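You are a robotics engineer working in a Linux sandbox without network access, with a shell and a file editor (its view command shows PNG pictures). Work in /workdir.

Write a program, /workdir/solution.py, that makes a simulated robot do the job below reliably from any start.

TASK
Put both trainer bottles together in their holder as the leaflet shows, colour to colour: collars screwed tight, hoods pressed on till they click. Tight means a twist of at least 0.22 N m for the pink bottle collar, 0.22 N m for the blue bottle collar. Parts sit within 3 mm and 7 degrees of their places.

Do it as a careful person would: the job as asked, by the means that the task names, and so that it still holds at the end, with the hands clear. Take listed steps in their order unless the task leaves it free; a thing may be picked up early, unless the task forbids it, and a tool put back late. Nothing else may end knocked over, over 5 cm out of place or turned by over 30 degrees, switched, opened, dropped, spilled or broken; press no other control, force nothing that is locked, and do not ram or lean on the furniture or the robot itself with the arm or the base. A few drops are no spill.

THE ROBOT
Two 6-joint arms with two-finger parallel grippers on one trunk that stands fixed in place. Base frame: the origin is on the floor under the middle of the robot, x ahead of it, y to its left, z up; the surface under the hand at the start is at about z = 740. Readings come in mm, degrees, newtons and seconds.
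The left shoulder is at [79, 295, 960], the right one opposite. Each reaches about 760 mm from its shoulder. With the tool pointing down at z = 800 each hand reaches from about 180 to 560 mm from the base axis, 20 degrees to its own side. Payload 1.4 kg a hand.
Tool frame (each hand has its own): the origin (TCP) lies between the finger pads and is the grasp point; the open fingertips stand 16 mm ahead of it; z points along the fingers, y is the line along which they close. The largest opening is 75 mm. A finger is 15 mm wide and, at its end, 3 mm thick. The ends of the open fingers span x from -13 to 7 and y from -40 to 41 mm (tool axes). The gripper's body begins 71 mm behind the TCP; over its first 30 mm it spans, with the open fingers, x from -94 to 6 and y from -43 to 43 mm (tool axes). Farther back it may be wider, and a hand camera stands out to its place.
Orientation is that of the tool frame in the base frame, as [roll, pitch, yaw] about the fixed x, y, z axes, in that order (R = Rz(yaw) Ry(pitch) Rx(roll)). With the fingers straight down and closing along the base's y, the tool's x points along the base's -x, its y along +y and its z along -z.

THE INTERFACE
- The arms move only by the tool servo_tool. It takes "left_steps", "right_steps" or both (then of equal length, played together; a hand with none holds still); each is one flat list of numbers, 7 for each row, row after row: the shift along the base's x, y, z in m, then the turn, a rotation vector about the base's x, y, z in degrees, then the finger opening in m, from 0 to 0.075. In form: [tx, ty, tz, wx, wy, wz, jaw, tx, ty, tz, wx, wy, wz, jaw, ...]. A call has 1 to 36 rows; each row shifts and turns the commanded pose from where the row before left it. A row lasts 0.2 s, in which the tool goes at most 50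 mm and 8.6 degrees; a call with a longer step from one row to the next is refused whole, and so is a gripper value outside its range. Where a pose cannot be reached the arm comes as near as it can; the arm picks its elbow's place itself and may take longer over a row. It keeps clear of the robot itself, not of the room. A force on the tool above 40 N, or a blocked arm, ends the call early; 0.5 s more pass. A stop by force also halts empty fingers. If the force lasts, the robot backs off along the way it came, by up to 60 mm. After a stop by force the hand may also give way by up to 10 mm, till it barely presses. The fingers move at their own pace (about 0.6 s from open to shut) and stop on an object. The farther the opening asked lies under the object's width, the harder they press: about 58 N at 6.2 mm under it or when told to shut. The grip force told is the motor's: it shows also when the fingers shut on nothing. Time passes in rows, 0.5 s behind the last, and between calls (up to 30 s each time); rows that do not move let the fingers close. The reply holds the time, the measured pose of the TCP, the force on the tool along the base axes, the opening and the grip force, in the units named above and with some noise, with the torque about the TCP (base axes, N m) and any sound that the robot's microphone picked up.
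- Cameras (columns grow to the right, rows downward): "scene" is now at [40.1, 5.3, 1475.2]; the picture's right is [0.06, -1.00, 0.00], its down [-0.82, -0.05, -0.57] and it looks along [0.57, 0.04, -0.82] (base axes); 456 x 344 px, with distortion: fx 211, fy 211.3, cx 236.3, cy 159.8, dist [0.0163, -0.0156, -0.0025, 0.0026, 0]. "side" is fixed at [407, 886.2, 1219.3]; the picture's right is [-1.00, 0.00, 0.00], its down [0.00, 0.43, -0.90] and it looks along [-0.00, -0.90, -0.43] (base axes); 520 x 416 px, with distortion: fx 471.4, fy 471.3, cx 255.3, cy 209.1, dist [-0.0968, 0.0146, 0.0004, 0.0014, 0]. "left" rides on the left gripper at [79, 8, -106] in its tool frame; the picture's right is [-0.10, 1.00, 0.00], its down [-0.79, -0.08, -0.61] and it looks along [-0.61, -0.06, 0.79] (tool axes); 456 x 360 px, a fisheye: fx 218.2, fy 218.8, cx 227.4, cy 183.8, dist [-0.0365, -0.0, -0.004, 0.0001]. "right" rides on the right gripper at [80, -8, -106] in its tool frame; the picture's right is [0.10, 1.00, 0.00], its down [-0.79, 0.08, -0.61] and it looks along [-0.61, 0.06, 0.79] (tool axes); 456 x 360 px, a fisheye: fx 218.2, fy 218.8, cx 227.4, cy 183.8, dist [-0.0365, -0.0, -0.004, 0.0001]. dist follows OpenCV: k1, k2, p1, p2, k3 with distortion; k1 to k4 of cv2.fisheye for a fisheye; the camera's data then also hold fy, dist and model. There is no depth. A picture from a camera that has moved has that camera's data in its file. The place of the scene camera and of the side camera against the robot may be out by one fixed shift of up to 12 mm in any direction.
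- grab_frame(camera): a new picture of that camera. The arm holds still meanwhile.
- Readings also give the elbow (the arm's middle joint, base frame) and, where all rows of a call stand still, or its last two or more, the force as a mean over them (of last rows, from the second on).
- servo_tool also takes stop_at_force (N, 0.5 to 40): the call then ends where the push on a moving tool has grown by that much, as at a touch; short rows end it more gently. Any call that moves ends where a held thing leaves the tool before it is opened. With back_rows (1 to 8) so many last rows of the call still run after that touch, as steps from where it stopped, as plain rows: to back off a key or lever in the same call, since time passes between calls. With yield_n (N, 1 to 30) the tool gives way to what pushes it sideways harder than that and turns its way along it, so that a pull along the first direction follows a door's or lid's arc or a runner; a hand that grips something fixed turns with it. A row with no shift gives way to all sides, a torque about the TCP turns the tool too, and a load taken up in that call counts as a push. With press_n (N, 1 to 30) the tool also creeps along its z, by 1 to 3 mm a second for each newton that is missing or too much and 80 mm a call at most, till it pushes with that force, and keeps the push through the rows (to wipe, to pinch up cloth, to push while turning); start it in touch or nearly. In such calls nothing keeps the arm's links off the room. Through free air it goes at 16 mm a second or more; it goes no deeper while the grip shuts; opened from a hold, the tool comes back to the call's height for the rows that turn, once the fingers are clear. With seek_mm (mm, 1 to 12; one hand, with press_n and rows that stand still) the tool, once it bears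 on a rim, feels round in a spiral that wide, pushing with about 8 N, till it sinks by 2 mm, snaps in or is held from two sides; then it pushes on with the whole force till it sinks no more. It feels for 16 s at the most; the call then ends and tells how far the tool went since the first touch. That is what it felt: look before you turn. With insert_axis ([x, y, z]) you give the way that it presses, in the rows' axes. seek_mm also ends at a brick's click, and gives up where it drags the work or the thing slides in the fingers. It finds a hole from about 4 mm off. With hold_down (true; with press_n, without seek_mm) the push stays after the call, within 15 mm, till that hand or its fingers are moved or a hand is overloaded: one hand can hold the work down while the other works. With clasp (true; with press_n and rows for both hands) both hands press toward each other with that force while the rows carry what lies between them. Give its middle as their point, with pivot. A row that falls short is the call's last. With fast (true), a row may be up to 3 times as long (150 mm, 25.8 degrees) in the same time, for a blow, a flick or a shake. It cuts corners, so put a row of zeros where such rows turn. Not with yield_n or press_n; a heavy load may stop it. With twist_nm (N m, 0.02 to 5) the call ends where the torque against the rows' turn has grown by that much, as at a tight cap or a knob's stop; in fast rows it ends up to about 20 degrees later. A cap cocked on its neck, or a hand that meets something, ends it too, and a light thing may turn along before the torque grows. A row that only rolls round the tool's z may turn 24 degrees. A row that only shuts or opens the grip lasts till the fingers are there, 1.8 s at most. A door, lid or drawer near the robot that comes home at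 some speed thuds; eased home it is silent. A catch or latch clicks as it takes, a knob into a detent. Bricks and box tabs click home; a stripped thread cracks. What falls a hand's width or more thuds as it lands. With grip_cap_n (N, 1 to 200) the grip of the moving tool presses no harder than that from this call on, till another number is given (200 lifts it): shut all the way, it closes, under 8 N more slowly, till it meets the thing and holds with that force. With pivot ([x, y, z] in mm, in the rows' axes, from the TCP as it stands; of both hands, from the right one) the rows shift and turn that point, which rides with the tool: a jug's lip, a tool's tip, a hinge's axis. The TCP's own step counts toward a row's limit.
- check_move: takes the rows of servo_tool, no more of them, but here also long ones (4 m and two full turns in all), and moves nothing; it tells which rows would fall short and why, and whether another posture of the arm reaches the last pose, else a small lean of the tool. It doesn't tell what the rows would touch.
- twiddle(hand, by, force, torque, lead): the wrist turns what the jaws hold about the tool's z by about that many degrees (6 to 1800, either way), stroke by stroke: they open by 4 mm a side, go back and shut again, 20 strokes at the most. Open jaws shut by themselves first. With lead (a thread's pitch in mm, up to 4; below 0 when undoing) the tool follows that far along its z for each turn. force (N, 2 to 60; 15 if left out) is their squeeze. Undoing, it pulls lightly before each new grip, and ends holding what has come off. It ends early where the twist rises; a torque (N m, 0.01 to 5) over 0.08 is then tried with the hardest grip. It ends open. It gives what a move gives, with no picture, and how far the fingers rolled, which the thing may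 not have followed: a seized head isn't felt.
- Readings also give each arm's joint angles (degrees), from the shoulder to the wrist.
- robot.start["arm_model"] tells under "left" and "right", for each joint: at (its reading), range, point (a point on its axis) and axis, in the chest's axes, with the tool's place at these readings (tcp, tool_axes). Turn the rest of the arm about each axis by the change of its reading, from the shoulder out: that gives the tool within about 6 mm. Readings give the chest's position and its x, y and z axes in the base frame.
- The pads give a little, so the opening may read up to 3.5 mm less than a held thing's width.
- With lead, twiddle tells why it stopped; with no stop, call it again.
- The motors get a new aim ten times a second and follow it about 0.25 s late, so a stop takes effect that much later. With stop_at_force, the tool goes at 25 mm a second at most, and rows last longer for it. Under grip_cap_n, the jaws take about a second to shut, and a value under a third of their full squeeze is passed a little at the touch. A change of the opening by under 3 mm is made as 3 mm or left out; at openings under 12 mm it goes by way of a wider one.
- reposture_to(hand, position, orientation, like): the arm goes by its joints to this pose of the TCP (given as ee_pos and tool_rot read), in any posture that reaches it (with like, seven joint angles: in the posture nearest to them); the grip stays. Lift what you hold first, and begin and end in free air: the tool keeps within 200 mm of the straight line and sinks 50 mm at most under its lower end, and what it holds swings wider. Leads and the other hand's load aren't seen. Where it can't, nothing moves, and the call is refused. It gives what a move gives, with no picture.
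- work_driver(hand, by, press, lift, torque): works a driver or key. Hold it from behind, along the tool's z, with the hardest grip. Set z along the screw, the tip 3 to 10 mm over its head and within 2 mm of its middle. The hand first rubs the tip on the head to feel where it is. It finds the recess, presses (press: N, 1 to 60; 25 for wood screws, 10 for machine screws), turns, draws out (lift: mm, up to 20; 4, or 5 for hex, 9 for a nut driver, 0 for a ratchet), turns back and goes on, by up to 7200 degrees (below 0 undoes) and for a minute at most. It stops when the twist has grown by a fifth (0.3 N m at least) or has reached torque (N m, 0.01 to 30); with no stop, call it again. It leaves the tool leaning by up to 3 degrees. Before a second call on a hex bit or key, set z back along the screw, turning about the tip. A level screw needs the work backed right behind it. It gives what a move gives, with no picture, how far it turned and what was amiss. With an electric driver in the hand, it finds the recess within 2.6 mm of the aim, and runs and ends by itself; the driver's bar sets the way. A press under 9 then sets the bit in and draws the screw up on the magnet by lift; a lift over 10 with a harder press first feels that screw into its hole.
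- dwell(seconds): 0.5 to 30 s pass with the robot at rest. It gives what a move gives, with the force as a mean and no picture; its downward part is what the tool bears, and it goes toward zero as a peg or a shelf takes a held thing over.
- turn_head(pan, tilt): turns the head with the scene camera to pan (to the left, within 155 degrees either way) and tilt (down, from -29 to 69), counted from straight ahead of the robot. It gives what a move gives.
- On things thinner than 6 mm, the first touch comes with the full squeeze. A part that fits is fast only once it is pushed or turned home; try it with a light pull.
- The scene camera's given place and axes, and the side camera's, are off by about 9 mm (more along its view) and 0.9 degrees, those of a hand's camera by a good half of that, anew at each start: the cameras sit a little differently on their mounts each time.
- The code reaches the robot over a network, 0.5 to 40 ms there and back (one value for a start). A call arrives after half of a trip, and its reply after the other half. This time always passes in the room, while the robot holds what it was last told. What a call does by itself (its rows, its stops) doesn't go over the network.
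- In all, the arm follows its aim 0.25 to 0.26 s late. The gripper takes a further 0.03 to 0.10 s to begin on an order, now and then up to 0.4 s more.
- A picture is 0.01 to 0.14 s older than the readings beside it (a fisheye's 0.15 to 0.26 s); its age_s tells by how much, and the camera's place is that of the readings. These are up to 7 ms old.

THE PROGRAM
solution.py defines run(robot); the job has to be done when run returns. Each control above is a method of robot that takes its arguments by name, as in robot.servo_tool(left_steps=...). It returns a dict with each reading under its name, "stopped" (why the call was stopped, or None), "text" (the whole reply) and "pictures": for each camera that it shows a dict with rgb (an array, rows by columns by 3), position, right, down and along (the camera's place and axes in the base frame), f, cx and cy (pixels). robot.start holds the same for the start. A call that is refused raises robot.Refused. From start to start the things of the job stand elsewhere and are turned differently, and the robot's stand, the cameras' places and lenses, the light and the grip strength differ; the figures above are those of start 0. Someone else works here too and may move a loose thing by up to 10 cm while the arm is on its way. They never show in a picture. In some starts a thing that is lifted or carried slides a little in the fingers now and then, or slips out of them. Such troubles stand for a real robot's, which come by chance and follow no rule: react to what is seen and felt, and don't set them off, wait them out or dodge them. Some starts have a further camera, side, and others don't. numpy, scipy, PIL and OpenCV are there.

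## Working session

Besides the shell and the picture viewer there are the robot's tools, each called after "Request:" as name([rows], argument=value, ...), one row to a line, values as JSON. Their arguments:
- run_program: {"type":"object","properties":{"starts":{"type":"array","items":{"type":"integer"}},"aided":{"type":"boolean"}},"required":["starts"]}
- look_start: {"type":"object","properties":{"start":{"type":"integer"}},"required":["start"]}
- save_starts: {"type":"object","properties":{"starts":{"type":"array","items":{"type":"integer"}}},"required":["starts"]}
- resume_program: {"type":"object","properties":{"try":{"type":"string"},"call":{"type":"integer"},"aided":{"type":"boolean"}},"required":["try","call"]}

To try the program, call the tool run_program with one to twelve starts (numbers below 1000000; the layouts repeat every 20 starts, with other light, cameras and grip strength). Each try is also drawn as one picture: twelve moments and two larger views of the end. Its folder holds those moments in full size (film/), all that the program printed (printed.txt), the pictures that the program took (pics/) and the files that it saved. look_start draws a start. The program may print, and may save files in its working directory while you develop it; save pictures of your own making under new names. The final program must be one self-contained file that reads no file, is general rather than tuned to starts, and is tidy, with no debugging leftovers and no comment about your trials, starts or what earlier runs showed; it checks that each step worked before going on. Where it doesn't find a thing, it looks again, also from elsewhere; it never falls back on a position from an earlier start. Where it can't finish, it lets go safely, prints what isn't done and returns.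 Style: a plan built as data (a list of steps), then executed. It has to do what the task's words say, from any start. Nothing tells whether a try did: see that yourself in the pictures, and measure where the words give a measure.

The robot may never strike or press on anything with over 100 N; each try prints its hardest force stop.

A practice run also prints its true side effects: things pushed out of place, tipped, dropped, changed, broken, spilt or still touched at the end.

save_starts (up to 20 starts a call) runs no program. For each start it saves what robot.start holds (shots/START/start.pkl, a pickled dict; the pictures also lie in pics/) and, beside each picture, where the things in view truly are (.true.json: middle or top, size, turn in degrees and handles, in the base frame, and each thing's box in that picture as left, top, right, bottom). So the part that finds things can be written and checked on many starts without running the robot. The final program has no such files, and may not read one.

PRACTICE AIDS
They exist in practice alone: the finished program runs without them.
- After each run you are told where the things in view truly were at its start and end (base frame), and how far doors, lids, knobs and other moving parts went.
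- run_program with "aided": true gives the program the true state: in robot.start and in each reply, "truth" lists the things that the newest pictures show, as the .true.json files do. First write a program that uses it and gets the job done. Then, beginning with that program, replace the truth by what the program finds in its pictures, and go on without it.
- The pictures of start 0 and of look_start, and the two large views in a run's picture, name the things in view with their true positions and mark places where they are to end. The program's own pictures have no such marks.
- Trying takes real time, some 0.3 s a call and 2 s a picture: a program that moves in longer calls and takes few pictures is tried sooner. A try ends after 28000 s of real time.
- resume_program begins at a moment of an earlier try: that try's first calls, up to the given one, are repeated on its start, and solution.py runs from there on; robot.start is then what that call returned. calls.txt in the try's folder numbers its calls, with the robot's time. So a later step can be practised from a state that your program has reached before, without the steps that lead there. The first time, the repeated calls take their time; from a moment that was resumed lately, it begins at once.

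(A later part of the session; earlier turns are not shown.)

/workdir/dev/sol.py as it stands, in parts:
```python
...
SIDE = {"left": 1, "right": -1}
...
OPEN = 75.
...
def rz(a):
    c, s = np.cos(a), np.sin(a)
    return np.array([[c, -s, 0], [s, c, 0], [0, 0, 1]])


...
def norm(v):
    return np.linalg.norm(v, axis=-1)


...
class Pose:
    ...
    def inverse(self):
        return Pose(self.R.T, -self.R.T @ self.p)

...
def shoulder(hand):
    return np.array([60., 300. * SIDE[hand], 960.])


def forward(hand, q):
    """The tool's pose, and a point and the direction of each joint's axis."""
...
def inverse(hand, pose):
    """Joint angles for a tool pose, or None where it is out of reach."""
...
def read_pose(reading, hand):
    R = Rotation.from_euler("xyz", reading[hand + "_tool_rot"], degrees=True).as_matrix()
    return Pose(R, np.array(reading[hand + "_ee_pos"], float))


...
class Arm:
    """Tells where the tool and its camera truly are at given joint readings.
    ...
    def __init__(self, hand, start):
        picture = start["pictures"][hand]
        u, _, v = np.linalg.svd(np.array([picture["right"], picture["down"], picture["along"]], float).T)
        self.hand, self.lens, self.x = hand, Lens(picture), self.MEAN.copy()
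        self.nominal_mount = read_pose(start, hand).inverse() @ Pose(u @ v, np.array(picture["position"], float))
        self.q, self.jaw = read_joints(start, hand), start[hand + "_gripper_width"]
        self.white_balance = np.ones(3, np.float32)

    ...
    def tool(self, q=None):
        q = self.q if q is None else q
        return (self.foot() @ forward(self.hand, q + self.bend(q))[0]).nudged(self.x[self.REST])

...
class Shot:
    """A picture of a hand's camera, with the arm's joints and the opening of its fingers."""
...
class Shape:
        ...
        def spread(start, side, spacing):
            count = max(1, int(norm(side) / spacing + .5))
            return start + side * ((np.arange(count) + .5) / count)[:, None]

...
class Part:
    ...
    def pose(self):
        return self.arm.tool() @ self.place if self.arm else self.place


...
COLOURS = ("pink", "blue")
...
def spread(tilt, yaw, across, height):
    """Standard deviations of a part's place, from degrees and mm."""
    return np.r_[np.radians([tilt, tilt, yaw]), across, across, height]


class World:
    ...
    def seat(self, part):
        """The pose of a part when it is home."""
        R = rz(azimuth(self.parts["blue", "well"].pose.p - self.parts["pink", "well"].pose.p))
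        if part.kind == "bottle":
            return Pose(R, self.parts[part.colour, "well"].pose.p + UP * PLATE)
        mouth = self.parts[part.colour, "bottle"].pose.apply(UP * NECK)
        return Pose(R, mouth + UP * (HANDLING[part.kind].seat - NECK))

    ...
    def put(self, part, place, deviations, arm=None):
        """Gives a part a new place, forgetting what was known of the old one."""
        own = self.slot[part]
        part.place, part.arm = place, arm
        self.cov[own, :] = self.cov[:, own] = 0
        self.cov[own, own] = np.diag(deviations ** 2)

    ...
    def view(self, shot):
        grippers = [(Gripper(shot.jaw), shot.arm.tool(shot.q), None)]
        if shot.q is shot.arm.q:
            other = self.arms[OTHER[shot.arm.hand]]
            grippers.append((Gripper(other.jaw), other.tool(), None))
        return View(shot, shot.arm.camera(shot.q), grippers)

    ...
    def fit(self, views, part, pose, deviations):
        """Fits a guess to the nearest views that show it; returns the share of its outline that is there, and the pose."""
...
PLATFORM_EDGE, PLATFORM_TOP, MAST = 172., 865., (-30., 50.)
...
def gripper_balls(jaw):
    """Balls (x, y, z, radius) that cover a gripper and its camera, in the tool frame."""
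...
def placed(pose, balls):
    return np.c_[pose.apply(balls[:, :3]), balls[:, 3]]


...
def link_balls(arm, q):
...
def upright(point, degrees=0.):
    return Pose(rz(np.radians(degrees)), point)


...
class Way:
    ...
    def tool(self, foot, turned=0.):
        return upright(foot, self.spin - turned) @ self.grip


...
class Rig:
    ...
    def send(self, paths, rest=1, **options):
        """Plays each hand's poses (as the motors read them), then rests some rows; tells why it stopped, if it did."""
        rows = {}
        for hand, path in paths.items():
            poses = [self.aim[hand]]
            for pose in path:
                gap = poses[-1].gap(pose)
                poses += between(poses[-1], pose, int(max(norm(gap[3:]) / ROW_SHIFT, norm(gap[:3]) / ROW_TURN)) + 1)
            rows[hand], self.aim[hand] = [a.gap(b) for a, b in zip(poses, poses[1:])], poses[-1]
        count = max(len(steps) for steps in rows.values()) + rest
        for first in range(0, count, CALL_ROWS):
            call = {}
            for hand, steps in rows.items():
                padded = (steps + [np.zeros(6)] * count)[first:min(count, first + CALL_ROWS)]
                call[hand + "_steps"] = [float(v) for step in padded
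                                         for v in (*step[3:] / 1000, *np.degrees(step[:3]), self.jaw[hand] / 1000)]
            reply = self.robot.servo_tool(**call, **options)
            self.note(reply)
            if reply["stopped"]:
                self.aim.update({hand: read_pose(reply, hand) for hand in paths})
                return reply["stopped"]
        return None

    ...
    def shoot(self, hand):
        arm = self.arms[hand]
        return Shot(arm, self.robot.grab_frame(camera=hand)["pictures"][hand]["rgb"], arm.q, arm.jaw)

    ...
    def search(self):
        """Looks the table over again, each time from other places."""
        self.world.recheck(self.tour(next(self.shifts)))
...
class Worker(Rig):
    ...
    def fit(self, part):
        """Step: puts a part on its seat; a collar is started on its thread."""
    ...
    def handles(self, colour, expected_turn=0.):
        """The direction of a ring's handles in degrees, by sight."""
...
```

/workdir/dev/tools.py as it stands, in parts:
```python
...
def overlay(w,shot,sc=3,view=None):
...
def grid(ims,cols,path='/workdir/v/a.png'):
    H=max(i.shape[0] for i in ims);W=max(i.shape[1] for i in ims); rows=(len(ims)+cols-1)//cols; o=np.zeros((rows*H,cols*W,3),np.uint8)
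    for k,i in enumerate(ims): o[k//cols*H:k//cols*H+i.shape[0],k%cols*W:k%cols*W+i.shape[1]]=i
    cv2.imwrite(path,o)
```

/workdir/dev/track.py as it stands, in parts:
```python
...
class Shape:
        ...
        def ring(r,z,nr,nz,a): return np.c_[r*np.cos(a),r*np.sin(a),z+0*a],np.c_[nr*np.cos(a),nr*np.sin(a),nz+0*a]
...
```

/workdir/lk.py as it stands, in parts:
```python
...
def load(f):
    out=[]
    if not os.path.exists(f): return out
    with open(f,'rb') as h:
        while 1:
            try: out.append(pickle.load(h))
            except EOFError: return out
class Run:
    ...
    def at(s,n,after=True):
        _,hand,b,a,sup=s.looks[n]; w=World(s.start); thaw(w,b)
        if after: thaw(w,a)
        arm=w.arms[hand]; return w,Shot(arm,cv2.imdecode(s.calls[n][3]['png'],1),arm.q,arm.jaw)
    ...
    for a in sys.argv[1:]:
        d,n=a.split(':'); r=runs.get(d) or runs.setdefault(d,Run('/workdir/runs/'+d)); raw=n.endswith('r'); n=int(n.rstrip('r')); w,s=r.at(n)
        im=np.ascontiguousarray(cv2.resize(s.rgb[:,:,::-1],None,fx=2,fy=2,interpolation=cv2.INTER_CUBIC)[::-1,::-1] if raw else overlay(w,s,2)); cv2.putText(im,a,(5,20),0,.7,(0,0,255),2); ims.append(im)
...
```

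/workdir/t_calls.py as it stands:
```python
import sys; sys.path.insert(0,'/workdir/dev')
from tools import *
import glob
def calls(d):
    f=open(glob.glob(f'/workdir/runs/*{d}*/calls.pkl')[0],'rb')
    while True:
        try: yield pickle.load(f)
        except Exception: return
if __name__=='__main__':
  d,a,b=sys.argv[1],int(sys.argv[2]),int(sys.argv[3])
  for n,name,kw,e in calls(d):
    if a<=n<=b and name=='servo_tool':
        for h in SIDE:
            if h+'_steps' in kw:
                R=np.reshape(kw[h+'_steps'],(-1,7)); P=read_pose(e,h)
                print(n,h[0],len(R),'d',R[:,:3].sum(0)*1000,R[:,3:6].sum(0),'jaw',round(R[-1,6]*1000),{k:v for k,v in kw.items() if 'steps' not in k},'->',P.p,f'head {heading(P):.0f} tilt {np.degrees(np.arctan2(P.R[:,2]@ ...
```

Request:
run_program(starts=[60,61], aided=true)

```text
start 60: the program ran to its end; ended at 17 s after 172 calls; force stops 0; side effects: none; picture: runs/014_start60/film.png
truly, at the start (base frame, mm): twin bottle holder middle [481.0, 69.0, 754.0], turned -82.0 degrees; pink trainer bottle middle [599.0, 171.0, 796.0], turned 59.0 degrees; pink handle ring middle [561.0, 400.0, 777.0], turned -89.0 degrees; vent straw middle [480.0, 441.0, 793.0], turned -89.0 degrees; wide teat middle [500.0, 325.0, 764.0], turned -89.0 degrees; blue trainer bottle middle [556.0, -162.0, 800.0], turned -85.0 degrees; blue handle ring middle [553.0, -283.0, 777.0], turned -85.0 degrees; vent straw middle [477.0, -332.0, 793.0], turned -85.0 degrees; wide teat middle [484.0, -215.0, 764.0], turned -85.0 degrees; pink bottle collar middle [441.0, 274.0, 756.0], turned -89.0 degrees; pink teat hood middle [437.0, 377.0, 766.0], turned -89.0 degrees; blue bottle collar middle [421.0, -170.0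, 756.0], turned -85.0 degrees; blue teat hood middle [427.0, -273.0, 766.0], turned -85.0 degrees; white bottle tray middle [507.0, 353.0, 773.0], turned -89.0 degrees; cream bottle tray middle [495.0, -243.0, 773.0], turned -85.0 degrees
truly, at the end (base frame, mm): twin bottle holder middle [481.0, 69.0, 754.0], turned -82.0 degrees; pink trainer bottle middle [599.0, 171.0, 796.0], turned 59.0 degrees; pink handle ring middle [561.0, 400.0, 777.0], turned -89.0 degrees; vent straw middle [480.0, 441.0, 793.0], turned -89.0 degrees; wide teat middle [500.0, 325.0, 764.0], turned -89.0 degrees; blue trainer bottle middle [556.0, -162.0, 800.0], turned -85.0 degrees; blue handle ring middle [553.0, -283.0, 777.0], turned -85.0 degrees; vent straw middle [477.0, -332.0, 793.0], turned -85.0 degrees; wide teat middle [484.0, -215.0, 764.0], turned -85.0 degrees; pink bottle collar middle [441.0, 274.0, 756.0], turned -89.0 degrees; pink teat hood middle [437.0, 377.0, 766.0], turned -89.0 degrees; blue bottle collar middle [421.0, -170.0, 756.0], turned -85.0 degrees; blue teat hood middle [427.0, -273.0, 766.0], turned -85.0 degrees; white bottle tray middle [507.0, 353.0, 773.0], turned -89.0 degrees
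170 130.11303043365479

start 61: the program ran to its end; ended at 13 s after 172 calls; force stops 0; side effects: none; picture: runs/014_start61/film.png
truly, at the start (base frame, mm): twin bottle holder middle [436.0, 78.0, 754.0], turned -42.0 degrees; pink trainer bottle middle [501.0, 273.0, 800.0], turned -92.0 degrees; pink handle ring middle [492.0, 394.0, 777.0], turned -92.0 degrees; vent straw middle [413.0, 439.0, 793.0], turned -92.0 degrees; wide teat middle [427.0, 322.0, 764.0], turned -92.0 degrees; blue trainer bottle middle [511.0, -137.0, 800.0], turned 65.0 degrees; blue handle ring middle [488.0, -270.0, 777.0], turned -94.0 degrees; vent straw middle [406.0, -308.0, 793.0], turned -94.0 degrees; wide teat middle [431.0, -193.0, 764.0], turned -94.0 degrees; pink bottle collar middle [365.0, 274.0, 756.0], turned -92.0 degrees; pink teat hood middle [366.0, 377.0, 766.0], turned -92.0 degrees; blue bottle collar middle [374.0, -139.0, 756.0], turned -94.0 degrees; blue teat hood middle [365.0, -242.0, 766.0], turned -94.0 degrees; white bottle tray middle [436.0, 350.0, 773.0], turned -92.0 degrees; cream bottle tray middle [437.0, -222.0, 773.0], turned -94.0 degrees
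truly, at the end (base frame, mm): twin bottle holder middle [436.0, 78.0, 754.0], turned -42.0 degrees; pink trainer bottle middle [501.0, 273.0, 800.0], turned -92.0 degrees; pink handle ring middle [492.0, 394.0, 777.0], turned -92.0 degrees; vent straw middle [413.0, 439.0, 793.0], turned -92.0 degrees; wide teat middle [427.0, 322.0, 764.0], turned -92.0 degrees; blue trainer bottle middle [511.0, -137.0, 800.0], turned 65.0 degrees; blue handle ring middle [488.0, -270.0, 777.0], turned -94.0 degrees; vent straw middle [406.0, -308.0, 793.0], turned -94.0 degrees; wide teat middle [431.0, -193.0, 764.0], turned -94.0 degrees; pink bottle collar middle [365.0, 274.0, 756.0], turned -92.0 degrees; pink teat hood middle [366.0, 377.0, 766.0], turned -92.0 degrees; blue bottle collar middle [374.0, -139.0, 756.0], turned -94.0 degrees; blue teat hood middle [365.0, -242.0, 766.0], turned -94.0 degrees; cream bottle tray middle [437.0, -222.0, 773.0], turned -94.0 degrees; dome cover middle [475.0, -405.0, 580.0], turned -90.0 degrees
170 121.74939489364624
```

```bash
cd /workdir; cat > t_chk.py <<'E'
from t_calls import *
import re,collections
C=pickle.load(open('runs/014_start60/checks.pkl','rb'))+pickle.load(open('runs/014_start61/checks.pkl','rb'))
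if __name__=='__main__':
    print(C[0][2].keys(),np.mean([c[3] for c in C]))
    cnt=collections.Counter(re.sub(r'[-\d.]+','#',c[2]['text'])[:260] for c in C)
    for t,k in cnt.most_common(9): print(k,t)
    print([c[2] for c in C if 'meet' in c[2]['text']][0])
E
python3 t_chk.py
```

```text
dict_keys(['stopped', 'text', 'every row is in reach', 'truth']) 0.5867985108319451
179 every row is in reach
8 right hand would fall short: row # (row #: the arm would meet the robot's body; short by # mm and # degrees; no clear posture reaches the last pose from here; it does with the tool turned by [#, #, #] degrees about the base axes)
6 left hand would fall short: row #, #, #, #, # (row #: the arm would meet the robot's body; short by # mm and # degrees; no clear posture reaches the last pose from here; it does with the tool turned by [#, #, #] degrees about the base axes)
5 left hand would fall short: row # (row #: the arm would meet the robot's body; short by # mm and # degrees; no clear posture reaches the last pose from here; it does with the tool turned by [#, #, #] degrees about the base axes)
5 left hand would fall short: row #, #, #, #, #, #, #, #, #, #, #, #, #, #, #, #, #, #, #, #, #, #, #, #, #, #, #, #, #, # (row #: the arm would meet the robot's body; short by # mm and # degrees; no clear posture reaches the last pose from here)
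5 right hand would fall short: row #, #, #, # (row #: the arm would meet the robot's body; short by # mm and # degrees; no clear posture reaches the last pose from here; it does with the tool turned by [#, #, #] degrees about the base axes)
5 right hand would fall short: row #, #, #, #, #, #, #, #, #, #, #, #, #, #, #, #, #, #, #, #, #, #, #, #, #, #, #, #, #, # (row #: the arm would meet the robot's body; short by # mm and # degrees; no clear posture reaches the last pose from here)
4 left hand would fall short: row #, #, #, #, #, #, #, # (row #: the arm would meet the robot's body; short by # mm and # degrees; no clear posture reaches the last pose from here)
4 left hand would fall short: row #, #, #, #, #, #, #, #, #, #, #, #, # (row #: the arm would meet the robot's body; short by # mm and # degrees; no clear posture reaches the last pose from here; it does with the tool turned by [#, #, #] degrees about the base a
{'stopped': None, 'text': "left hand would fall short: row 29, 30, 31, 32, 33, 34, 35, 36 (row 29: the arm would meet the robot's body; short by 4.0 mm and 5.0 degrees; no clear posture reaches the last pose from here)", 'left hand would fall short': "row 29, 30, 31, 32, 33, 34, 35, 36 (row 29: the arm would meet the robot's body; short by 4.0 mm and 5.0 degrees; no clear posture reaches the last pose from here)", 'truth': [{'name': 'twin bottle holder', 'centre': [481.0, 69.0, 754.0], 'size': [250.0, 90.0, 28.0], 'yaw': -82.0, 'tilt': 0, 'foot_top_z': [740.0, 768.0]}, {'name': 'pink trainer bottle', 'centre': [599.0, 171.0, 796.0], 'size': [54.0, 54.0, 112.0], 'yaw': 59.0, 'tilt': 0, 'foot_top_z': [740.0, 852.0]}, {'name': 'pink handle ring', 'centre': [561.0, 400.0, 777.0], 'size': [117.0, 51.0, 63.0], 'yaw': -89.0, 'tilt': 0, 'foot_top_z': [746.0, 809.0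]}, {'name': 'vent straw', 'centre': [480.0, 441.0, 793.0], 'size': [41.0, 41.0, 98.0], 'yaw': -89.0, 'tilt': 0, 'foot_top_z': [744.0, 842.0]}, {'name': 'wide teat', 'centre': [500.0, 325.0, 764.0], 'size': [39.0, 39.0, 40.0], 'yaw': -89.0, 'tilt': 0, 'foot_top_z': [744.0, 784.0]}, {'name': 'blue trainer bottle', 'centre': [556.0, -162.0, 800.0], 'size': [54.0, 54.0, 112.0], 'yaw': -85.0, 'tilt': 0, 'foot_top_z': [744.0, 856.0]}, {'name': 'blue handle ring', 'centre': [553.0, -283.0, 777.0], 'size': [117.0, 51.0, 63.0], 'yaw': -85.0, 'tilt': 0, 'foot_top_z': [746.0, 809.0]}, {'name': 'vent straw', 'centre': [477.0, -332.0, 793.0], 'size': [41.0, 41.0, 98.0], 'yaw': -85.0, 'tilt': 0, 'foot_top_z': [744.0, 842.0]}, {'name': 'wide teat', 'centre': [484.0, -215.0, 764.0], 'size': [39.0, 39.0, 40.0], 'yaw': -85.0, 'tilt': 0, 'foot_top_z': [744.0, 784.0]}, {'name': 'pink bottle collar', 'centre': [441.0, 274.0, 756.0], 'size': [52.0, 51.0, 25.0], 'yaw': -89.0, 'tilt': 0, 'foot_top_z': [744.0, 769.0]}, {'name': 'pink teat hood', 'centre': [437.0, 377.0, 766.0], 'size': [54.0, 52.0, 44.0], 'yaw': -89.0, 'tilt': 0, 'foot_top_z': [744.0, 788.0]}, {'name': 'blue bottle collar', 'centre': [421.0, -170.0, 756.0], 'size': [52.0, 51.0, 25.0], 'yaw': -85.0, 'tilt': 0, 'foot_top_z': [744.0, 769.0]}, {'name': 'blue teat hood', 'centre': [427.0, -273.0, 766.0], 'size': [54.0, 52.0, 44.0], 'yaw': -85.0, 'tilt': 0, 'foot_top_z': [744.0, 788.0]}, {'name': 'white bottle tray', 'centre': [507.0, 353.0, 773.0], 'size': [240.0, 220.0, 66.0], 'yaw': -89.0, 'tilt': 0, 'foot_top_z': [740.0, 806.0]}]}
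```

```bash
cd /workdir; cat > t_chk2.py <<'E'
from t_chk import *
st=pickle.load(open('runs/013_start60/start.pkl','rb')); arms={h:Arm(h,st) for h in SIDE}
for a in arms.values(): a.x[:]=0
body=gripper_balls(OPEN)
def seg(B,a,b):
    t=np.clip((B[:,:3]-a)@(b-a)/((b-a)@(b-a)),0,1); d=norm(B[:,:3]-a-t[:,None]*(b-a))-B[:,3]; return d.min(),t[d.argmin()],d.argmin()
def feats(h,q):
    t,pts,ax=forward(h,q); L=link_balls(arms[h],q); B=placed(t,body); x,y,z,r=np.r_[B,L[-2:]].T
    up=seg(B,pts[1],pts[2]); 
    return dict(sh=(norm(B[:,:3]-pts[1])-B[:,3]).min(),up=up[0],upt=up[1],ball=up[2],fore=seg(B,L[5,:3],L[8,:3])[0],plat=(np.maximum(x-PLATFORM_EDGE,z-PLATFORM_TOP)-r).min(),mast=(np.hypot(x-MAST[0],y)-r).min()-MAST[1],wr=(L[-2,:3]-shoulder(h))@rz(q[0])[:,0],elbow=(np.maximum(L[2:8,0]-PLATFORM_EDGE,L[2:8,2]-PLATFORM_TOP)-L[2:8,3]).min(),elm=(np.hypot(L[2:8,0]-MAST[0],L[2:8,1])-L[2:8,3]).min()-MAST[1])
F=[];OK=[]
for h,qs,r,_ in C:
    m=re.search(r'\(row (\d+): ([^;]*)',r['text'])
    k=int(m.group(1))-1 if m else len(qs)
    OK+=[(h,q) for q in qs[:k]][-4:]
    if m: F.append((h,qs[k],m.group(2)))
if __name__=='__main__':
    print(collections.Counter(f[2] for f in F))
    ok=[feats(*o) for o in OK]
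    for k in ('sh','up','fore','plat','mast','wr','elbow','elm'): print(k,np.percentile([o[k] for o in ok],[0,1,5,20]))
    for h,q,why in F:
        f=feats(h,q)
        if f['plat']>0 and f['mast']>0: print(np.degrees(q).round(),{k:round(float(v),1 if k=='upt' else None) for k,v in f.items()},why[:20]*('body' not in why))
E
python3 t_chk2.py | sed "s/'//g" | head -90
```

```text
Counter({"the arm would meet the robots body": 161})
sh [ 5.8 28.8 43.  54.3]
up [ 3.8 24.8 37.3 50.9]
fore [52.8 63.4 76.3 87.7]
plat [-35.  -22.5 -10.8  -1.8]
mast [ 20.7  71.2 119.1 178.6]
wr [-25.7   7.5  45.1  96.4]
elbow [ 43.5  63.8  79.5 121.2]
elm [-26.2   3.   56.6 143.7]
[ 46.   1. 158.  65.  54. -73.] {sh: 53, up: 53, upt: 0.0, ball: 10, fore: 89, plat: 2, mast: 246, wr: 116, elbow: 179, elm: 235} 
[ -1.   0. 134.  74.  30.  24.] {sh: 63, up: 34, upt: 0.2, ball: 11, fore: 89, plat: 15, mast: 208, wr: 204, elbow: 179, elm: 221} 
[ 21. -55. 149.  58. -26. -48.] {sh: 51, up: 51, upt: 0.0, ball: 11, fore: 99, plat: 44, mast: 240, wr: 87, elbow: 123, elm: 151} 
[ 17. -72. 151.  63.  29. -74.] {sh: 46, up: 46, upt: 0.0, ball: 73, fore: 96, plat: 78, mast: 156, wr: 44, elbow: 89, elm: 164} 
[-34. -43. 142.  63. -34. -44.] {sh: 44, up: 44, upt: 0.0, ball: 11, fore: 95, plat: 59, mast: 191, wr: 115, elbow: 144, elm: 224} 
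[ -4. -66. 135.  79.  14.  57.] {sh: 43, up: 43, upt: 0.0, ball: 42, fore: 87, plat: 97, mast: 193, wr: 26, elbow: 102, elm: 210} 
[-39. -19. 138.  61. -27. -20.] {sh: 39, up: 32, upt: 0.1, ball: 11, fore: 97, plat: 17, mast: 206, wr: 175, elbow: 171, elm: 200} 
[-10.  -1. 146.  38. -12.   7.] {sh: 45, up: 45, upt: 0.0, ball: 11, fore: 111, plat: 19, mast: 280, wr: 201, elbow: 179, elm: 218} 
[ 37. -64. 153.  47.  69. -15.] {sh: 70, up: 51, upt: 0.2, ball: 11, fore: 93, plat: 117, mast: 199, wr: 79, elbow: 105, elm: 89} 
[ -4. -39. 141.  50.  46.  25.] {sh: 43, up: 43, upt: 0.0, ball: 11, fore: 99, plat: 79, mast: 214, wr: 142, elbow: 150, elm: 208} 
[-28. -24. 143.  47. -26.  -5.] {sh: 35, up: 35, upt: 0.0, ball: 11, fore: 105, plat: 41, mast: 237, wr: 175, elbow: 168, elm: 215} 
[ 35.  -6. 143.  65.   0. -48.] {sh: 48, up: 48, upt: 0.0, ball: 68, fore: 98, plat: 2, mast: 270, wr: 176, elbow: 178, elm: 210} 
[ 10. -38. 144.  75.  70.  75.] {sh: 36, up: 36, upt: 0.0, ball: 11, fore: 77, plat: 70, mast: 180, wr: 109, elbow: 151, elm: 183} 
[-62.  15. 139.  72. -65. -29.] {sh: 43, up: 21, upt: 0.2, ball: 11, fore: 80, plat: 14, mast: 130, wr: 194, elbow: 175, elm: 130} 
[-34. -42. 143.  65.   6.  62.] {sh: 47, up: 47, upt: 0.0, ball: 76, fore: 97, plat: 40, mast: 172, wr: 114, elbow: 145, elm: 223} 
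[ 22. -45. 150.  42. -13.  16.] {sh: 39, up: 39, upt: 0.0, ball: 11, fore: 109, plat: 43, mast: 312, wr: 127, elbow: 141, elm: 148} 
[-65. -25. 158.  63. -47.  86.] {sh: 47, up: 47, upt: 0.0, ball: 0, fore: 92, plat: 24, mast: 126, wr: 108, elbow: 166, elm: 184} 
[ 25. -53. 146.  65.  10. -68.] {sh: 44, up: 44, upt: 0.0, ball: 69, fore: 97, plat: 50, mast: 214, wr: 83, elbow: 126, elm: 137} 
[-17. -51. 142.  61.  28.  32.] {sh: 33, up: 32, upt: 0.0, ball: 11, fore: 97, plat: 72, mast: 181, wr: 96, elbow: 130, elm: 224} 
[ 17. -33. 149.  34.  57.  15.] {sh: 51, up: 51, upt: 0.0, ball: 11, fore: 102, plat: 71, mast: 274, wr: 160, elbow: 158, elm: 168} 
[ 57. -12. 138.  66.  34.  29.] {sh: 39, up: 31, upt: 0.1, ball: 11, fore: 93, plat: 12, mast: 307, wr: 183, elbow: 176, elm: 181} 
[ -4. -33. 139.  58. -50.  -9.] {sh: 51, up: 41, upt: 0.1, ball: 11, fore: 94, plat: 78, mast: 285, wr: 148, elbow: 158, elm: 208} 
[-23. -35. 142.  43.   4.   5.] {sh: 42, up: 42, upt: 0.0, ball: 11, fore: 109, plat: 49, mast: 226, wr: 157, elbow: 156, elm: 220} 
[ 38. -20. 146.  37.  47.  -5.] {sh: 55, up: 55, upt: 0.0, ball: 11, fore: 104, plat: 48, mast: 287, wr: 185, elbow: 171, elm: 162} 
[-41. -77. 144.  38.  -3.   5.] {sh: 47, up: 47, upt: 0.0, ball: 11, fore: 111, plat: 131, mast: 174, wr: 36, elbow: 76, elm: 273} 
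[ 54.  -6. 139.  61.  39.  -3.] {sh: 67, up: 45, upt: 0.2, ball: 11, fore: 95, plat: 18, mast: 296, wr: 194, elbow: 178, elm: 207} 
[-40. -37. 139.  71. -28. -37.] {sh: 48, up: 40, upt: 0.1, ball: 11, fore: 91, plat: 51, mast: 195, wr: 123, elbow: 153, elm: 216} 
[  8. -57. 139.  79.  22. 103.] {sh: 42, up: 42, upt: 0.0, ball: 63, fore: 87, plat: 73, mast: 218, wr: 58, elbow: 120, elm: 188} 
[  8. -36. 140.  70.   2.  60.] {sh: 46, up: 46, upt: 0.0, ball: 62, fore: 94, plat: 46, mast: 265, wr: 124, elbow: 153, elm: 188} 
[-51.  -2. 142.  73. -33.  24.] {sh: 45, up: 45, upt: 0.0, ball: 76, fore: 89, plat: 29, mast: 169, wr: 173, elbow: 179, elm: 169} 
[  4. -39. 143.  47.   8. -13.] {sh: 45, up: 45, upt: 0.0, ball: 11, fore: 107, plat: 59, mast: 240, wr: 141, elbow: 149, elm: 195} 
[ 57.  -3. 165.  59.  76. -80.] {sh: 38, up: 38, upt: 0.0, ball: 10, fore: 69, plat: 8, mast: 251, wr: 91, elbow: 179, elm: 219} 
[-58. -43. 142.  68. -13.  30.] {sh: 48, up: 48, upt: 0.0, ball: 76, fore: 95, plat: 50, mast: 146, wr: 108, elbow: 143, elm: 228} 
[ 13.  -9. 137.  59.  53.  16.] {sh: 52, up: 46, upt: 0.1, ball: 11, fore: 93, plat: 52, mast: 260, wr: 200, elbow: 177, elm: 204} 
[ 52. -39. 135.  69.  30.  12.] {sh: 60, up: 29, upt: 0.2, ball: 11, fore: 92, plat: 75, mast: 260, wr: 122, elbow: 149, elm: 86} 
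[-47.   8. 135.  62. -35. -13.] {sh: 54, up: 42, upt: 0.2, ball: 11, fore: 95, plat: 2, mast: 320, wr: 221, elbow: 178, elm: 251} 
[-49. -68. 141.  52. -71. -25.] {sh: 48, up: 48, upt: 0.0, ball: 11, fore: 90, plat: 130, mast: 247, wr: 52, elbow: 97, elm: 44} 
[-55. -39. 136.  72. -29. -13.] {sh: 62, up: 24, upt: 0.3, ball: 11, fore: 90, plat: 71, mast: 253, wr: 118, elbow: 149, elm: 81} 
[-23. -16. 135.  64. -26. -10.] {sh: 57, up: 39, upt: 0.2, ball: 11, fore: 96, plat: 28, mast: 283, wr: 188, elbow: 174, elm: 185} 
[ -9. -52. 147.  40.  44.   5.] {sh: 38, up: 38, upt: 0.0, ball: 11, fore: 104, plat: 98, mast: 287, wr: 114, elbow: 129, elm: 185} 
[-13. -28. 144.  68.   1.  76.] {sh: 44, up: 44, upt: 0.0, ball: 77, fore: 96, plat: 23, mast: 231, wr: 137, elbow: 163, elm: 179} 
[-25. -40. 141.  53. -45. -23.] {sh: 32, up: 32, upt: 0.0, ball: 11, fore: 98, plat: 80, mast: 281, wr: 134, elbow: 148, elm: 142} 
[ 29.   1. 166.  -6.  80. -33.] {sh: 52, up: 52, upt: 0.0, ball: 11, fore: 98, plat: 22, mast: 231, wr: 161, elbow: 179, elm: 211} 
[-62. -45. 146.  36.  -9.   6.] {sh: 49, up: 49, upt: 0.0, ball: 11, fore: 112, plat: 70, mast: 321, wr: 135, elbow: 140, elm: 55} 
[ 56. -28. 141.  46.  45.  14.] {sh: 47, up: 47, upt: 0.0, ball: 11, fore: 101, plat: 59, mast: 151, wr: 172, elbow: 164, elm: 191} 
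[-51. -61. 140.  66. -28. -30.] {sh: 40, up: 33, upt: 0.1, ball: 11, fore: 94, plat: 102, mast: 273, wr: 62, elbow: 112, elm: 44} 
[  6. -17. 154.  59.  28. -87.] {sh: 49, up: 49, upt: 0.0, ball: 75, fore: 99, plat: 12, mast: 272, wr: 132, elbow: 173, elm: 210} 
[-36. -65. 146.  66.  -5. -25.] {sh: 50, up: 34, upt: 0.2, ball: 11, fore: 96, plat: 59, mast: 268, wr: 54, elbow: 104, elm: 94} 
[-13. -50. 138.  55.  53.  17.] {sh: 47, up: 45, upt: 0.1, ball: 11, fore: 94, plat: 129, mast: 286, wr: 105, elbow: 132, elm: 176} 
[-25. -44. 139.  52.  30.  15.] {sh: 42, up: 41, upt: 0.0, ball: 11, fore: 102, plat: 85, mast: 287, wr: 128, elbow: 143, elm: 142} 
[-59. -16. 139.  61. -24.   8.] {sh: 65, up: 46, upt: 0.2, ball: 11, fore: 98, plat: 18, mast: 291, wr: 181, elbow: 174, elm: 164} 
[  7. -28. 141.  47.  12.  12.] {sh: 44, up: 44, upt: 0.0, ball: 11, fore: 107, plat: 58, mast: 253, wr: 171, elbow: 164, elm: 211} 
[ 10.  14. 143.  75.  35. -73.] {sh: 41, up: 41, upt: 0.0, ball: 75, fore: 87, plat: 5, mast: 285, wr: 174, elbow: 175, elm: 226} 
[-12. -27. 145.  41.   0.  17.] {sh: 53, up: 53, upt: 0.0, ball: 11, fore: 110, plat: 44, mast: 263, wr: 172, elbow: 165, elm: 181} 
[-14. -19. 143.  45.  44.  27.] {sh: 53, up: 53, upt: 0.0, ball: 11, fore: 102, plat: 51, mast: 298, wr: 186, elbow: 172, elm: 187} 
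[-31.  25. 143.  44. -63.  -9.] {sh: 50, up: 50, upt: 0.0, ball: 11, fore: 96, plat: 15, mast: 281, wr: 200, elbow: 166, elm: 274} 
[-14. -26. 137.  59. -20.  -3.] {sh: 50, up: 39, upt: 0.1, ball: 11, fore: 100, plat: 42, mast: 266, wr: 167, elbow: 165, elm: 179} 
[ -9. -21. 161.  24.  75. -23.] {sh: 53, up: 50, upt: 0.1, ball: 11, fore: 98, plat: 34, mast: 312, wr: 151, elbow: 170, elm: 191} 
[ 86. -57. 147.  34.  42.   4.] {sh: 49, up: 49, upt: 0.0, ball: 11, fore: 107, plat: 108, mast: 97, wr: 105, elbow: 119, elm: 276} 
[  1. -36. 141.  47.  -9.  -5.] {sh: 41, up: 41, upt: 0.0, ball: 11, fore: 107, plat: 69, mast: 273, wr: 152, elbow: 154, elm: 203} 
[ 33. -28. 141.  69.   9. -43.] {sh: 46, up: 46, upt: 0.0, ball: 68, fore: 94, plat: 38, mast: 200, wr: 143, elbow: 164, elm: 211} 
[-36. -10. 138.  60. -42. -14.] {sh: 42, up: 33, upt: 0.1, ball: 11, fore: 95, plat: 33, mast: 290, wr: 192, elbow: 177, elm: 195} 
[-29. -55. 142.  48. -55. -13.] {sh: 45, up: 45, upt: 0.0, ball: 11, fore: 97, plat: 125, mast: 263, wr: 99, elbow: 124, elm: 123} 
[  9. -52. 135.  80.  20. -16.] {sh: 45, up: 45, upt: 0.0, ball: 38, fore: 86, plat: 88, mast: 239, wr: 68, elbow: 128, elm: 216} 
[-13.   7. 139.  52. -34.  -7.] {sh: 48, up: 46, upt: 0.1, ball: 11, fore: 101, plat: 21, mast: 267, wr: 218, elbow: 178, elm: 235} 
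[ 34.   1. 143.  51.  48.   5.] {sh: 42, up: 39, upt: 0.1, ball: 11, fore: 98, plat: 14, mast: 228, wr: 199, elbow: 179, elm: 208} 
[-82.  10. 149.  75. -77. -12.] {sh: 85, up: 31, upt: 0.3, ball: 11, fore: 74, plat: 15, mast: 302, wr: 152, elbow: 177, elm: 258} 
[  9.  15. 140.  54.  48.  34.] {sh: 45, up: 45, upt: 0.0, ball: 11, fore: 97, plat: 11, mast: 257, wr: 208, elbow: 175, elm: 227} 
[ 57.  -9. 148.  72.  38. -61.] {sh: 42, up: 42, upt: 0.0, ball: 74, fore: 88, plat: 30, mast: 146, wr: 146, elbow: 177, elm: 161} 
[ 52. -44. 146.  66.   8. -20.] {sh: 45, up: 37, upt: 0.2, ball: 11, fore: 96, plat: 30, mast: 154, wr: 104, elbow: 142, elm: 227} 
[ 14. -39. 142.  83.  42.   0.] {sh: 39, up: 28, upt: 0.4, ball: 11, fore: 80, plat: 74, mast: 242, wr: 98, elbow: 149, elm: 219} 
[ -7. -28. 141.  50.  30.   1.] {sh: 45, up: 43, upt: 0.1, ball: 11, fore: 103, plat: 48, mast: 297, wr: 167, elbow: 163, elm: 189} 
[ 40.   5. 151.  71.  47. -65.] {sh: 47, up: 47, upt: 0.0, ball: 75, fore: 87, plat: 11, mast: 198, wr: 143, elbow: 179, elm: 196} 
[-10. -54. 153.  25. -55.  -3.] {sh: 53, up: 53, upt: 0.0, ball: 11, fore: 105, plat: 86, mast: 238, wr: 118, elbow: 124, elm: 182} 
[  2. -35. 160.  63.  41. -84.] {sh: 43, up: 43, upt: 0.0, ball: 2, fore: 94, plat: 33, mast: 260, wr: 95, elbow: 155, elm: 205} 
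[ -3. -60. 141.  76.   3. -84.] {sh: 38, up: 38, upt: 0.0, ball: 60, fore: 90, plat: 75, mast: 244, wr: 53, elbow: 113, elm: 196} 
```

```bash
cd /workdir; cat > t_chk3.py <<'E'
from t_chk2 import *
rows=[]
for h,q,why in F:
    f=feats(h,q)
    if f['up']>56:
        t,pts,ax=forward(h,q); L=link_balls(arms[h],q); B=np.r_[placed(t,body),L[-2:]]; x,y,z,r=B.T; k=(np.maximum(x-PLATFORM_EDGE,z-PLATFORM_TOP)-r).argmin()
        rows.append((f['plat'],f['up'],f['mast'],f['elm'],k,*B[k]))
rows.sort(reverse=True)
for r in rows[:25]: print(np.round(r).astype(int))
print(len(rows))
E
python3 t_chk3.py
```

```text
[  0 277 176  54  84 165 192 905  40]
[  -2   77  152  204   75  162 -244  877   14]
[ -2 177 398 255  11 188 412 838  18]
[  -3   81  206  194   75  168 -263  876   14]
[ -4 192  99 129  83 182  42 860  14]
[ -4  85 314 276   1 178 436 880  19]
[ -4  64 215 229  83 167 259 874  14]
[ -5  66 324 251  15 140 403 862   1]
[ -5 154  96 138  11 175  88 878  18]
[ -5 206  12   5  85  68 -76 902  42]
[ -6 210 119 129  75 180 -13 850  14]
[ -6  65 200 230  83 180 240 856  14]
[ -6  97 318 246  16 158 322 860   1]
[  -8   60  125  216   14  118 -206  859    1]
[  -8   63  235  179   17  163 -266  859    1]
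[  -8   74  273  223    1  183 -287  865   19]
[ -8  72 317 156  16 136 391 858   1]
[  -8  164  232  265   83  178 -216  838   14]
[  -9  314  227   93   16  165 -302  850    1]
[ -9  84 306 240  20 165 326 857   2]
[ -9  56 192 167  11 152 297 874  18]
[ -9  82 256 212  67 175 281 861  11]
[ -9 102 369 110  20 165 422 856   2]
[ -9 103 187 175  76 177 142 851  14]
[ -9  82 140 225  14 157 187 857   1]
71
```

```bash
cd /workdir; cat > t_hd.py <<'E'
from lk import *
import sol
from sol import *
def states(r):
    """pairs of shots taken by handles(): (n, world, shots, truth)"""
    reading=dict(r.start); last=None
    for n in sorted(r.calls):
        _,name,kw,e=r.calls[n]
        if name=='servo_tool': reading.update(e)
        elif n in r.looks: last=n
        elif last and n+1 in r.calls and r.calls[n+1][1]=='grab_frame' and n+1 not in r.looks and kw['camera']=='left':
            w,_=r.at(last)
            for h,a in w.arms.items():
                a.q=inverse(h,read_pose(reading,h)); a.jaw=reading[h+'_gripper_width']
            yield n,w,[Shot(w.arms[h],cv2.imdecode(r.calls[n+i][3]['png'],1),w.arms[h].q,w.arms[h].jaw) for i,h in enumerate(SIDE)],r.calls[n+1][3].get('truth')
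if __name__=='__main__':
    r=Run('/workdir/runs/'+sys.argv[1]); ims=[]
    for n,w,shots,T in states(r):
        cs=[c for c in COLOURS if w.parts[c,'collar'].fitted]
        if not cs or min(norm(a.tool().p-w.parts[cs[-1],'collar'].pose.p) for a in w.arms.values())>60: continue
        c=cs[-1]; ring=w.parts[c,'ring']; t=[t for t in T if c+' handle' in t['name']]
        if not t: continue
        w.put(ring,upright(w.seat(ring).p),spread(1,4,.8,.7)); views=[w.view(s) for s in shots]
        fits=sorted(((*w.fit(views,ring,upright(ring.pose.p,k),spread(1,9,1.5,1.5)),k) for k in range(0,180,12)),key=lambda f:-f[0])
        print(n,c,'true',t[0]['yaw']%180,[(round(float(f[0]),2),round(np.degrees(f[1].yaw))%180) for f in fits[:7]])
        if str(n) in sys.argv[2:]:
            ring.place=upright(ring.pose.p,t[0]['yaw']); ims+=[overlay(w,s,2) for s in shots]
    if ims: grid(ims,2)
E
python3 t_hd.py 013_start62 | head -30
```

```text
417 pink true 140.0 [(0.51, 139), (0.48, 155), (0.47, 121), (0.43, 127), (0.43, 165), (0.41, 112), (0.36, 178)]
425 pink true 89.0 [(0.68, 89), (0.64, 88), (0.49, 98), (0.48, 87), (0.45, 167), (0.39, 159), (0.39, 117)]
433 pink true 3.0 [(0.67, 3), (0.58, 3), (0.43, 133), (0.43, 121), (0.42, 143), (0.4, 155), (0.34, 169)]
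443 pink true 142.0 [(0.41, 161), (0.4, 142), (0.38, 120), (0.34, 132), (0.34, 111), (0.33, 101), (0.31, 178)]
479 pink true 53.0 [(0.64, 52), (0.64, 53), (0.61, 51), (0.59, 53), (0.48, 149), (0.43, 133), (0.41, 85)]
489 pink true 140.0 [(0.47, 144), (0.44, 130), (0.37, 155), (0.36, 123), (0.35, 166), (0.32, 101), (0.31, 178)]
497 pink true 49.0 [(0.63, 48), (0.61, 49), (0.6, 48), (0.59, 52), (0.48, 34), (0.48, 144), (0.43, 132)]
507 pink true 169.0 [(0.71, 169), (0.3, 142), (0.27, 161), (0.2, 0), (0.08, 36), (0.08, 132), (0.07, 72)]
515 pink true 77.0 [(0.76, 75), (0.68, 74), (0.68, 75), (0.36, 145), (0.31, 130), (0.3, 60), (0.15, 168)]
517 pink true 77.0 [(0.76, 75), (0.71, 75), (0.66, 74), (0.35, 146), (0.32, 61), (0.3, 130), (0.17, 156)]
527 pink true 36.0 [(0.77, 36), (0.74, 37), (0.72, 36), (0.55, 144), (0.51, 40), (0.47, 132), (0.46, 32)]
535 pink true 126.0 [(0.62, 125), (0.28, 132), (0.28, 144), (0.06, 108), (0.05, 24), (0.04, 156), (0.02, 72)]
545 pink true 112.0 [(0.77, 111), (0.76, 112), (0.74, 110), (0.53, 12), (0.53, 122), (0.48, 26), (0.45, 179)]
555 pink true 114.0 [(0.81, 113), (0.8, 112), (0.8, 112), (0.69, 115), (0.62, 23), (0.53, 11), (0.44, 36)]
565 pink true 106.0 [(0.81, 106), (0.79, 105), (0.77, 107), (0.57, 24), (0.49, 14), (0.4, 36), (0.39, 179)]
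574 pink true 96.0 [(0.77, 97), (0.76, 97), (0.74, 96), (0.63, 98), (0.48, 25), (0.46, 15), (0.45, 77)]
631 pink true 95.0 [(0.73, 94), (0.68, 94), (0.36, 113), (0.34, 74), (0.31, 105), (0.26, 61), (0.26, 46)]
643 pink true 136.0 [(0.79, 135), (0.59, 143), (0.45, 156), (0.36, 121), (0.28, 167), (0.27, 114), (0.06, 0)]
652 pink true 103.0 [(0.81, 103), (0.79, 102), (0.56, 108), (0.55, 12), (0.52, 89), (0.51, 24), (0.5, 179)]
712 blue true 32.0 [(0.82, 31), (0.71, 31), (0.62, 31), (0.53, 32), (0.37, 85), (0.37, 77), (0.35, 64)]
720 blue true 29.0 [(0.8, 28), (0.78, 28), (0.73, 28), (0.41, 63), (0.4, 84), (0.4, 75), (0.38, 95)]
728 blue true 12.0 [(0.86, 11), (0.84, 11), (0.81, 11), (0.78, 11), (0.45, 89), (0.44, 63), (0.43, 98)]
735 blue true 10.0 [(0.84, 9), (0.84, 8), (0.79, 9), (0.79, 8), (0.44, 86), (0.42, 96), (0.42, 77)]
745 blue true 167.0 [(0.88, 166), (0.86, 166), (0.86, 166), (0.79, 166), (0.69, 168), (0.51, 86), (0.47, 73)]
753 blue true 100.0 [(0.73, 99), (0.64, 99), (0.55, 98), (0.42, 72), (0.41, 60), (0.37, 42), (0.27, 119)]
755 blue true 100.0 [(0.71, 99), (0.61, 99), (0.53, 98), (0.42, 73), (0.41, 60), (0.38, 41), (0.27, 119)]
766 blue true 83.0 [(0.8, 82), (0.78, 82), (0.59, 83), (0.38, 68), (0.34, 101), (0.33, 145), (0.32, 50)]
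795 blue true 83.0 [(0.68, 82), (0.4, 72), (0.4, 93), (0.39, 60), (0.37, 52), (0.3, 37), (0.3, 107)]
810 blue true 152.0 [(0.85, 151), (0.84, 151), (0.82, 150), (0.55, 147), (0.48, 85), (0.47, 73), (0.46, 62)]
820 blue true 110.0 [(0.77, 109), (0.66, 109), (0.59, 108), (0.36, 132), (0.36, 142), (0.32, 85), (0.31, 78)]
```

```bash
cd /workdir; python3 t_hd.py 013_start62 417 >/dev/null
```

```text
(no output)
```

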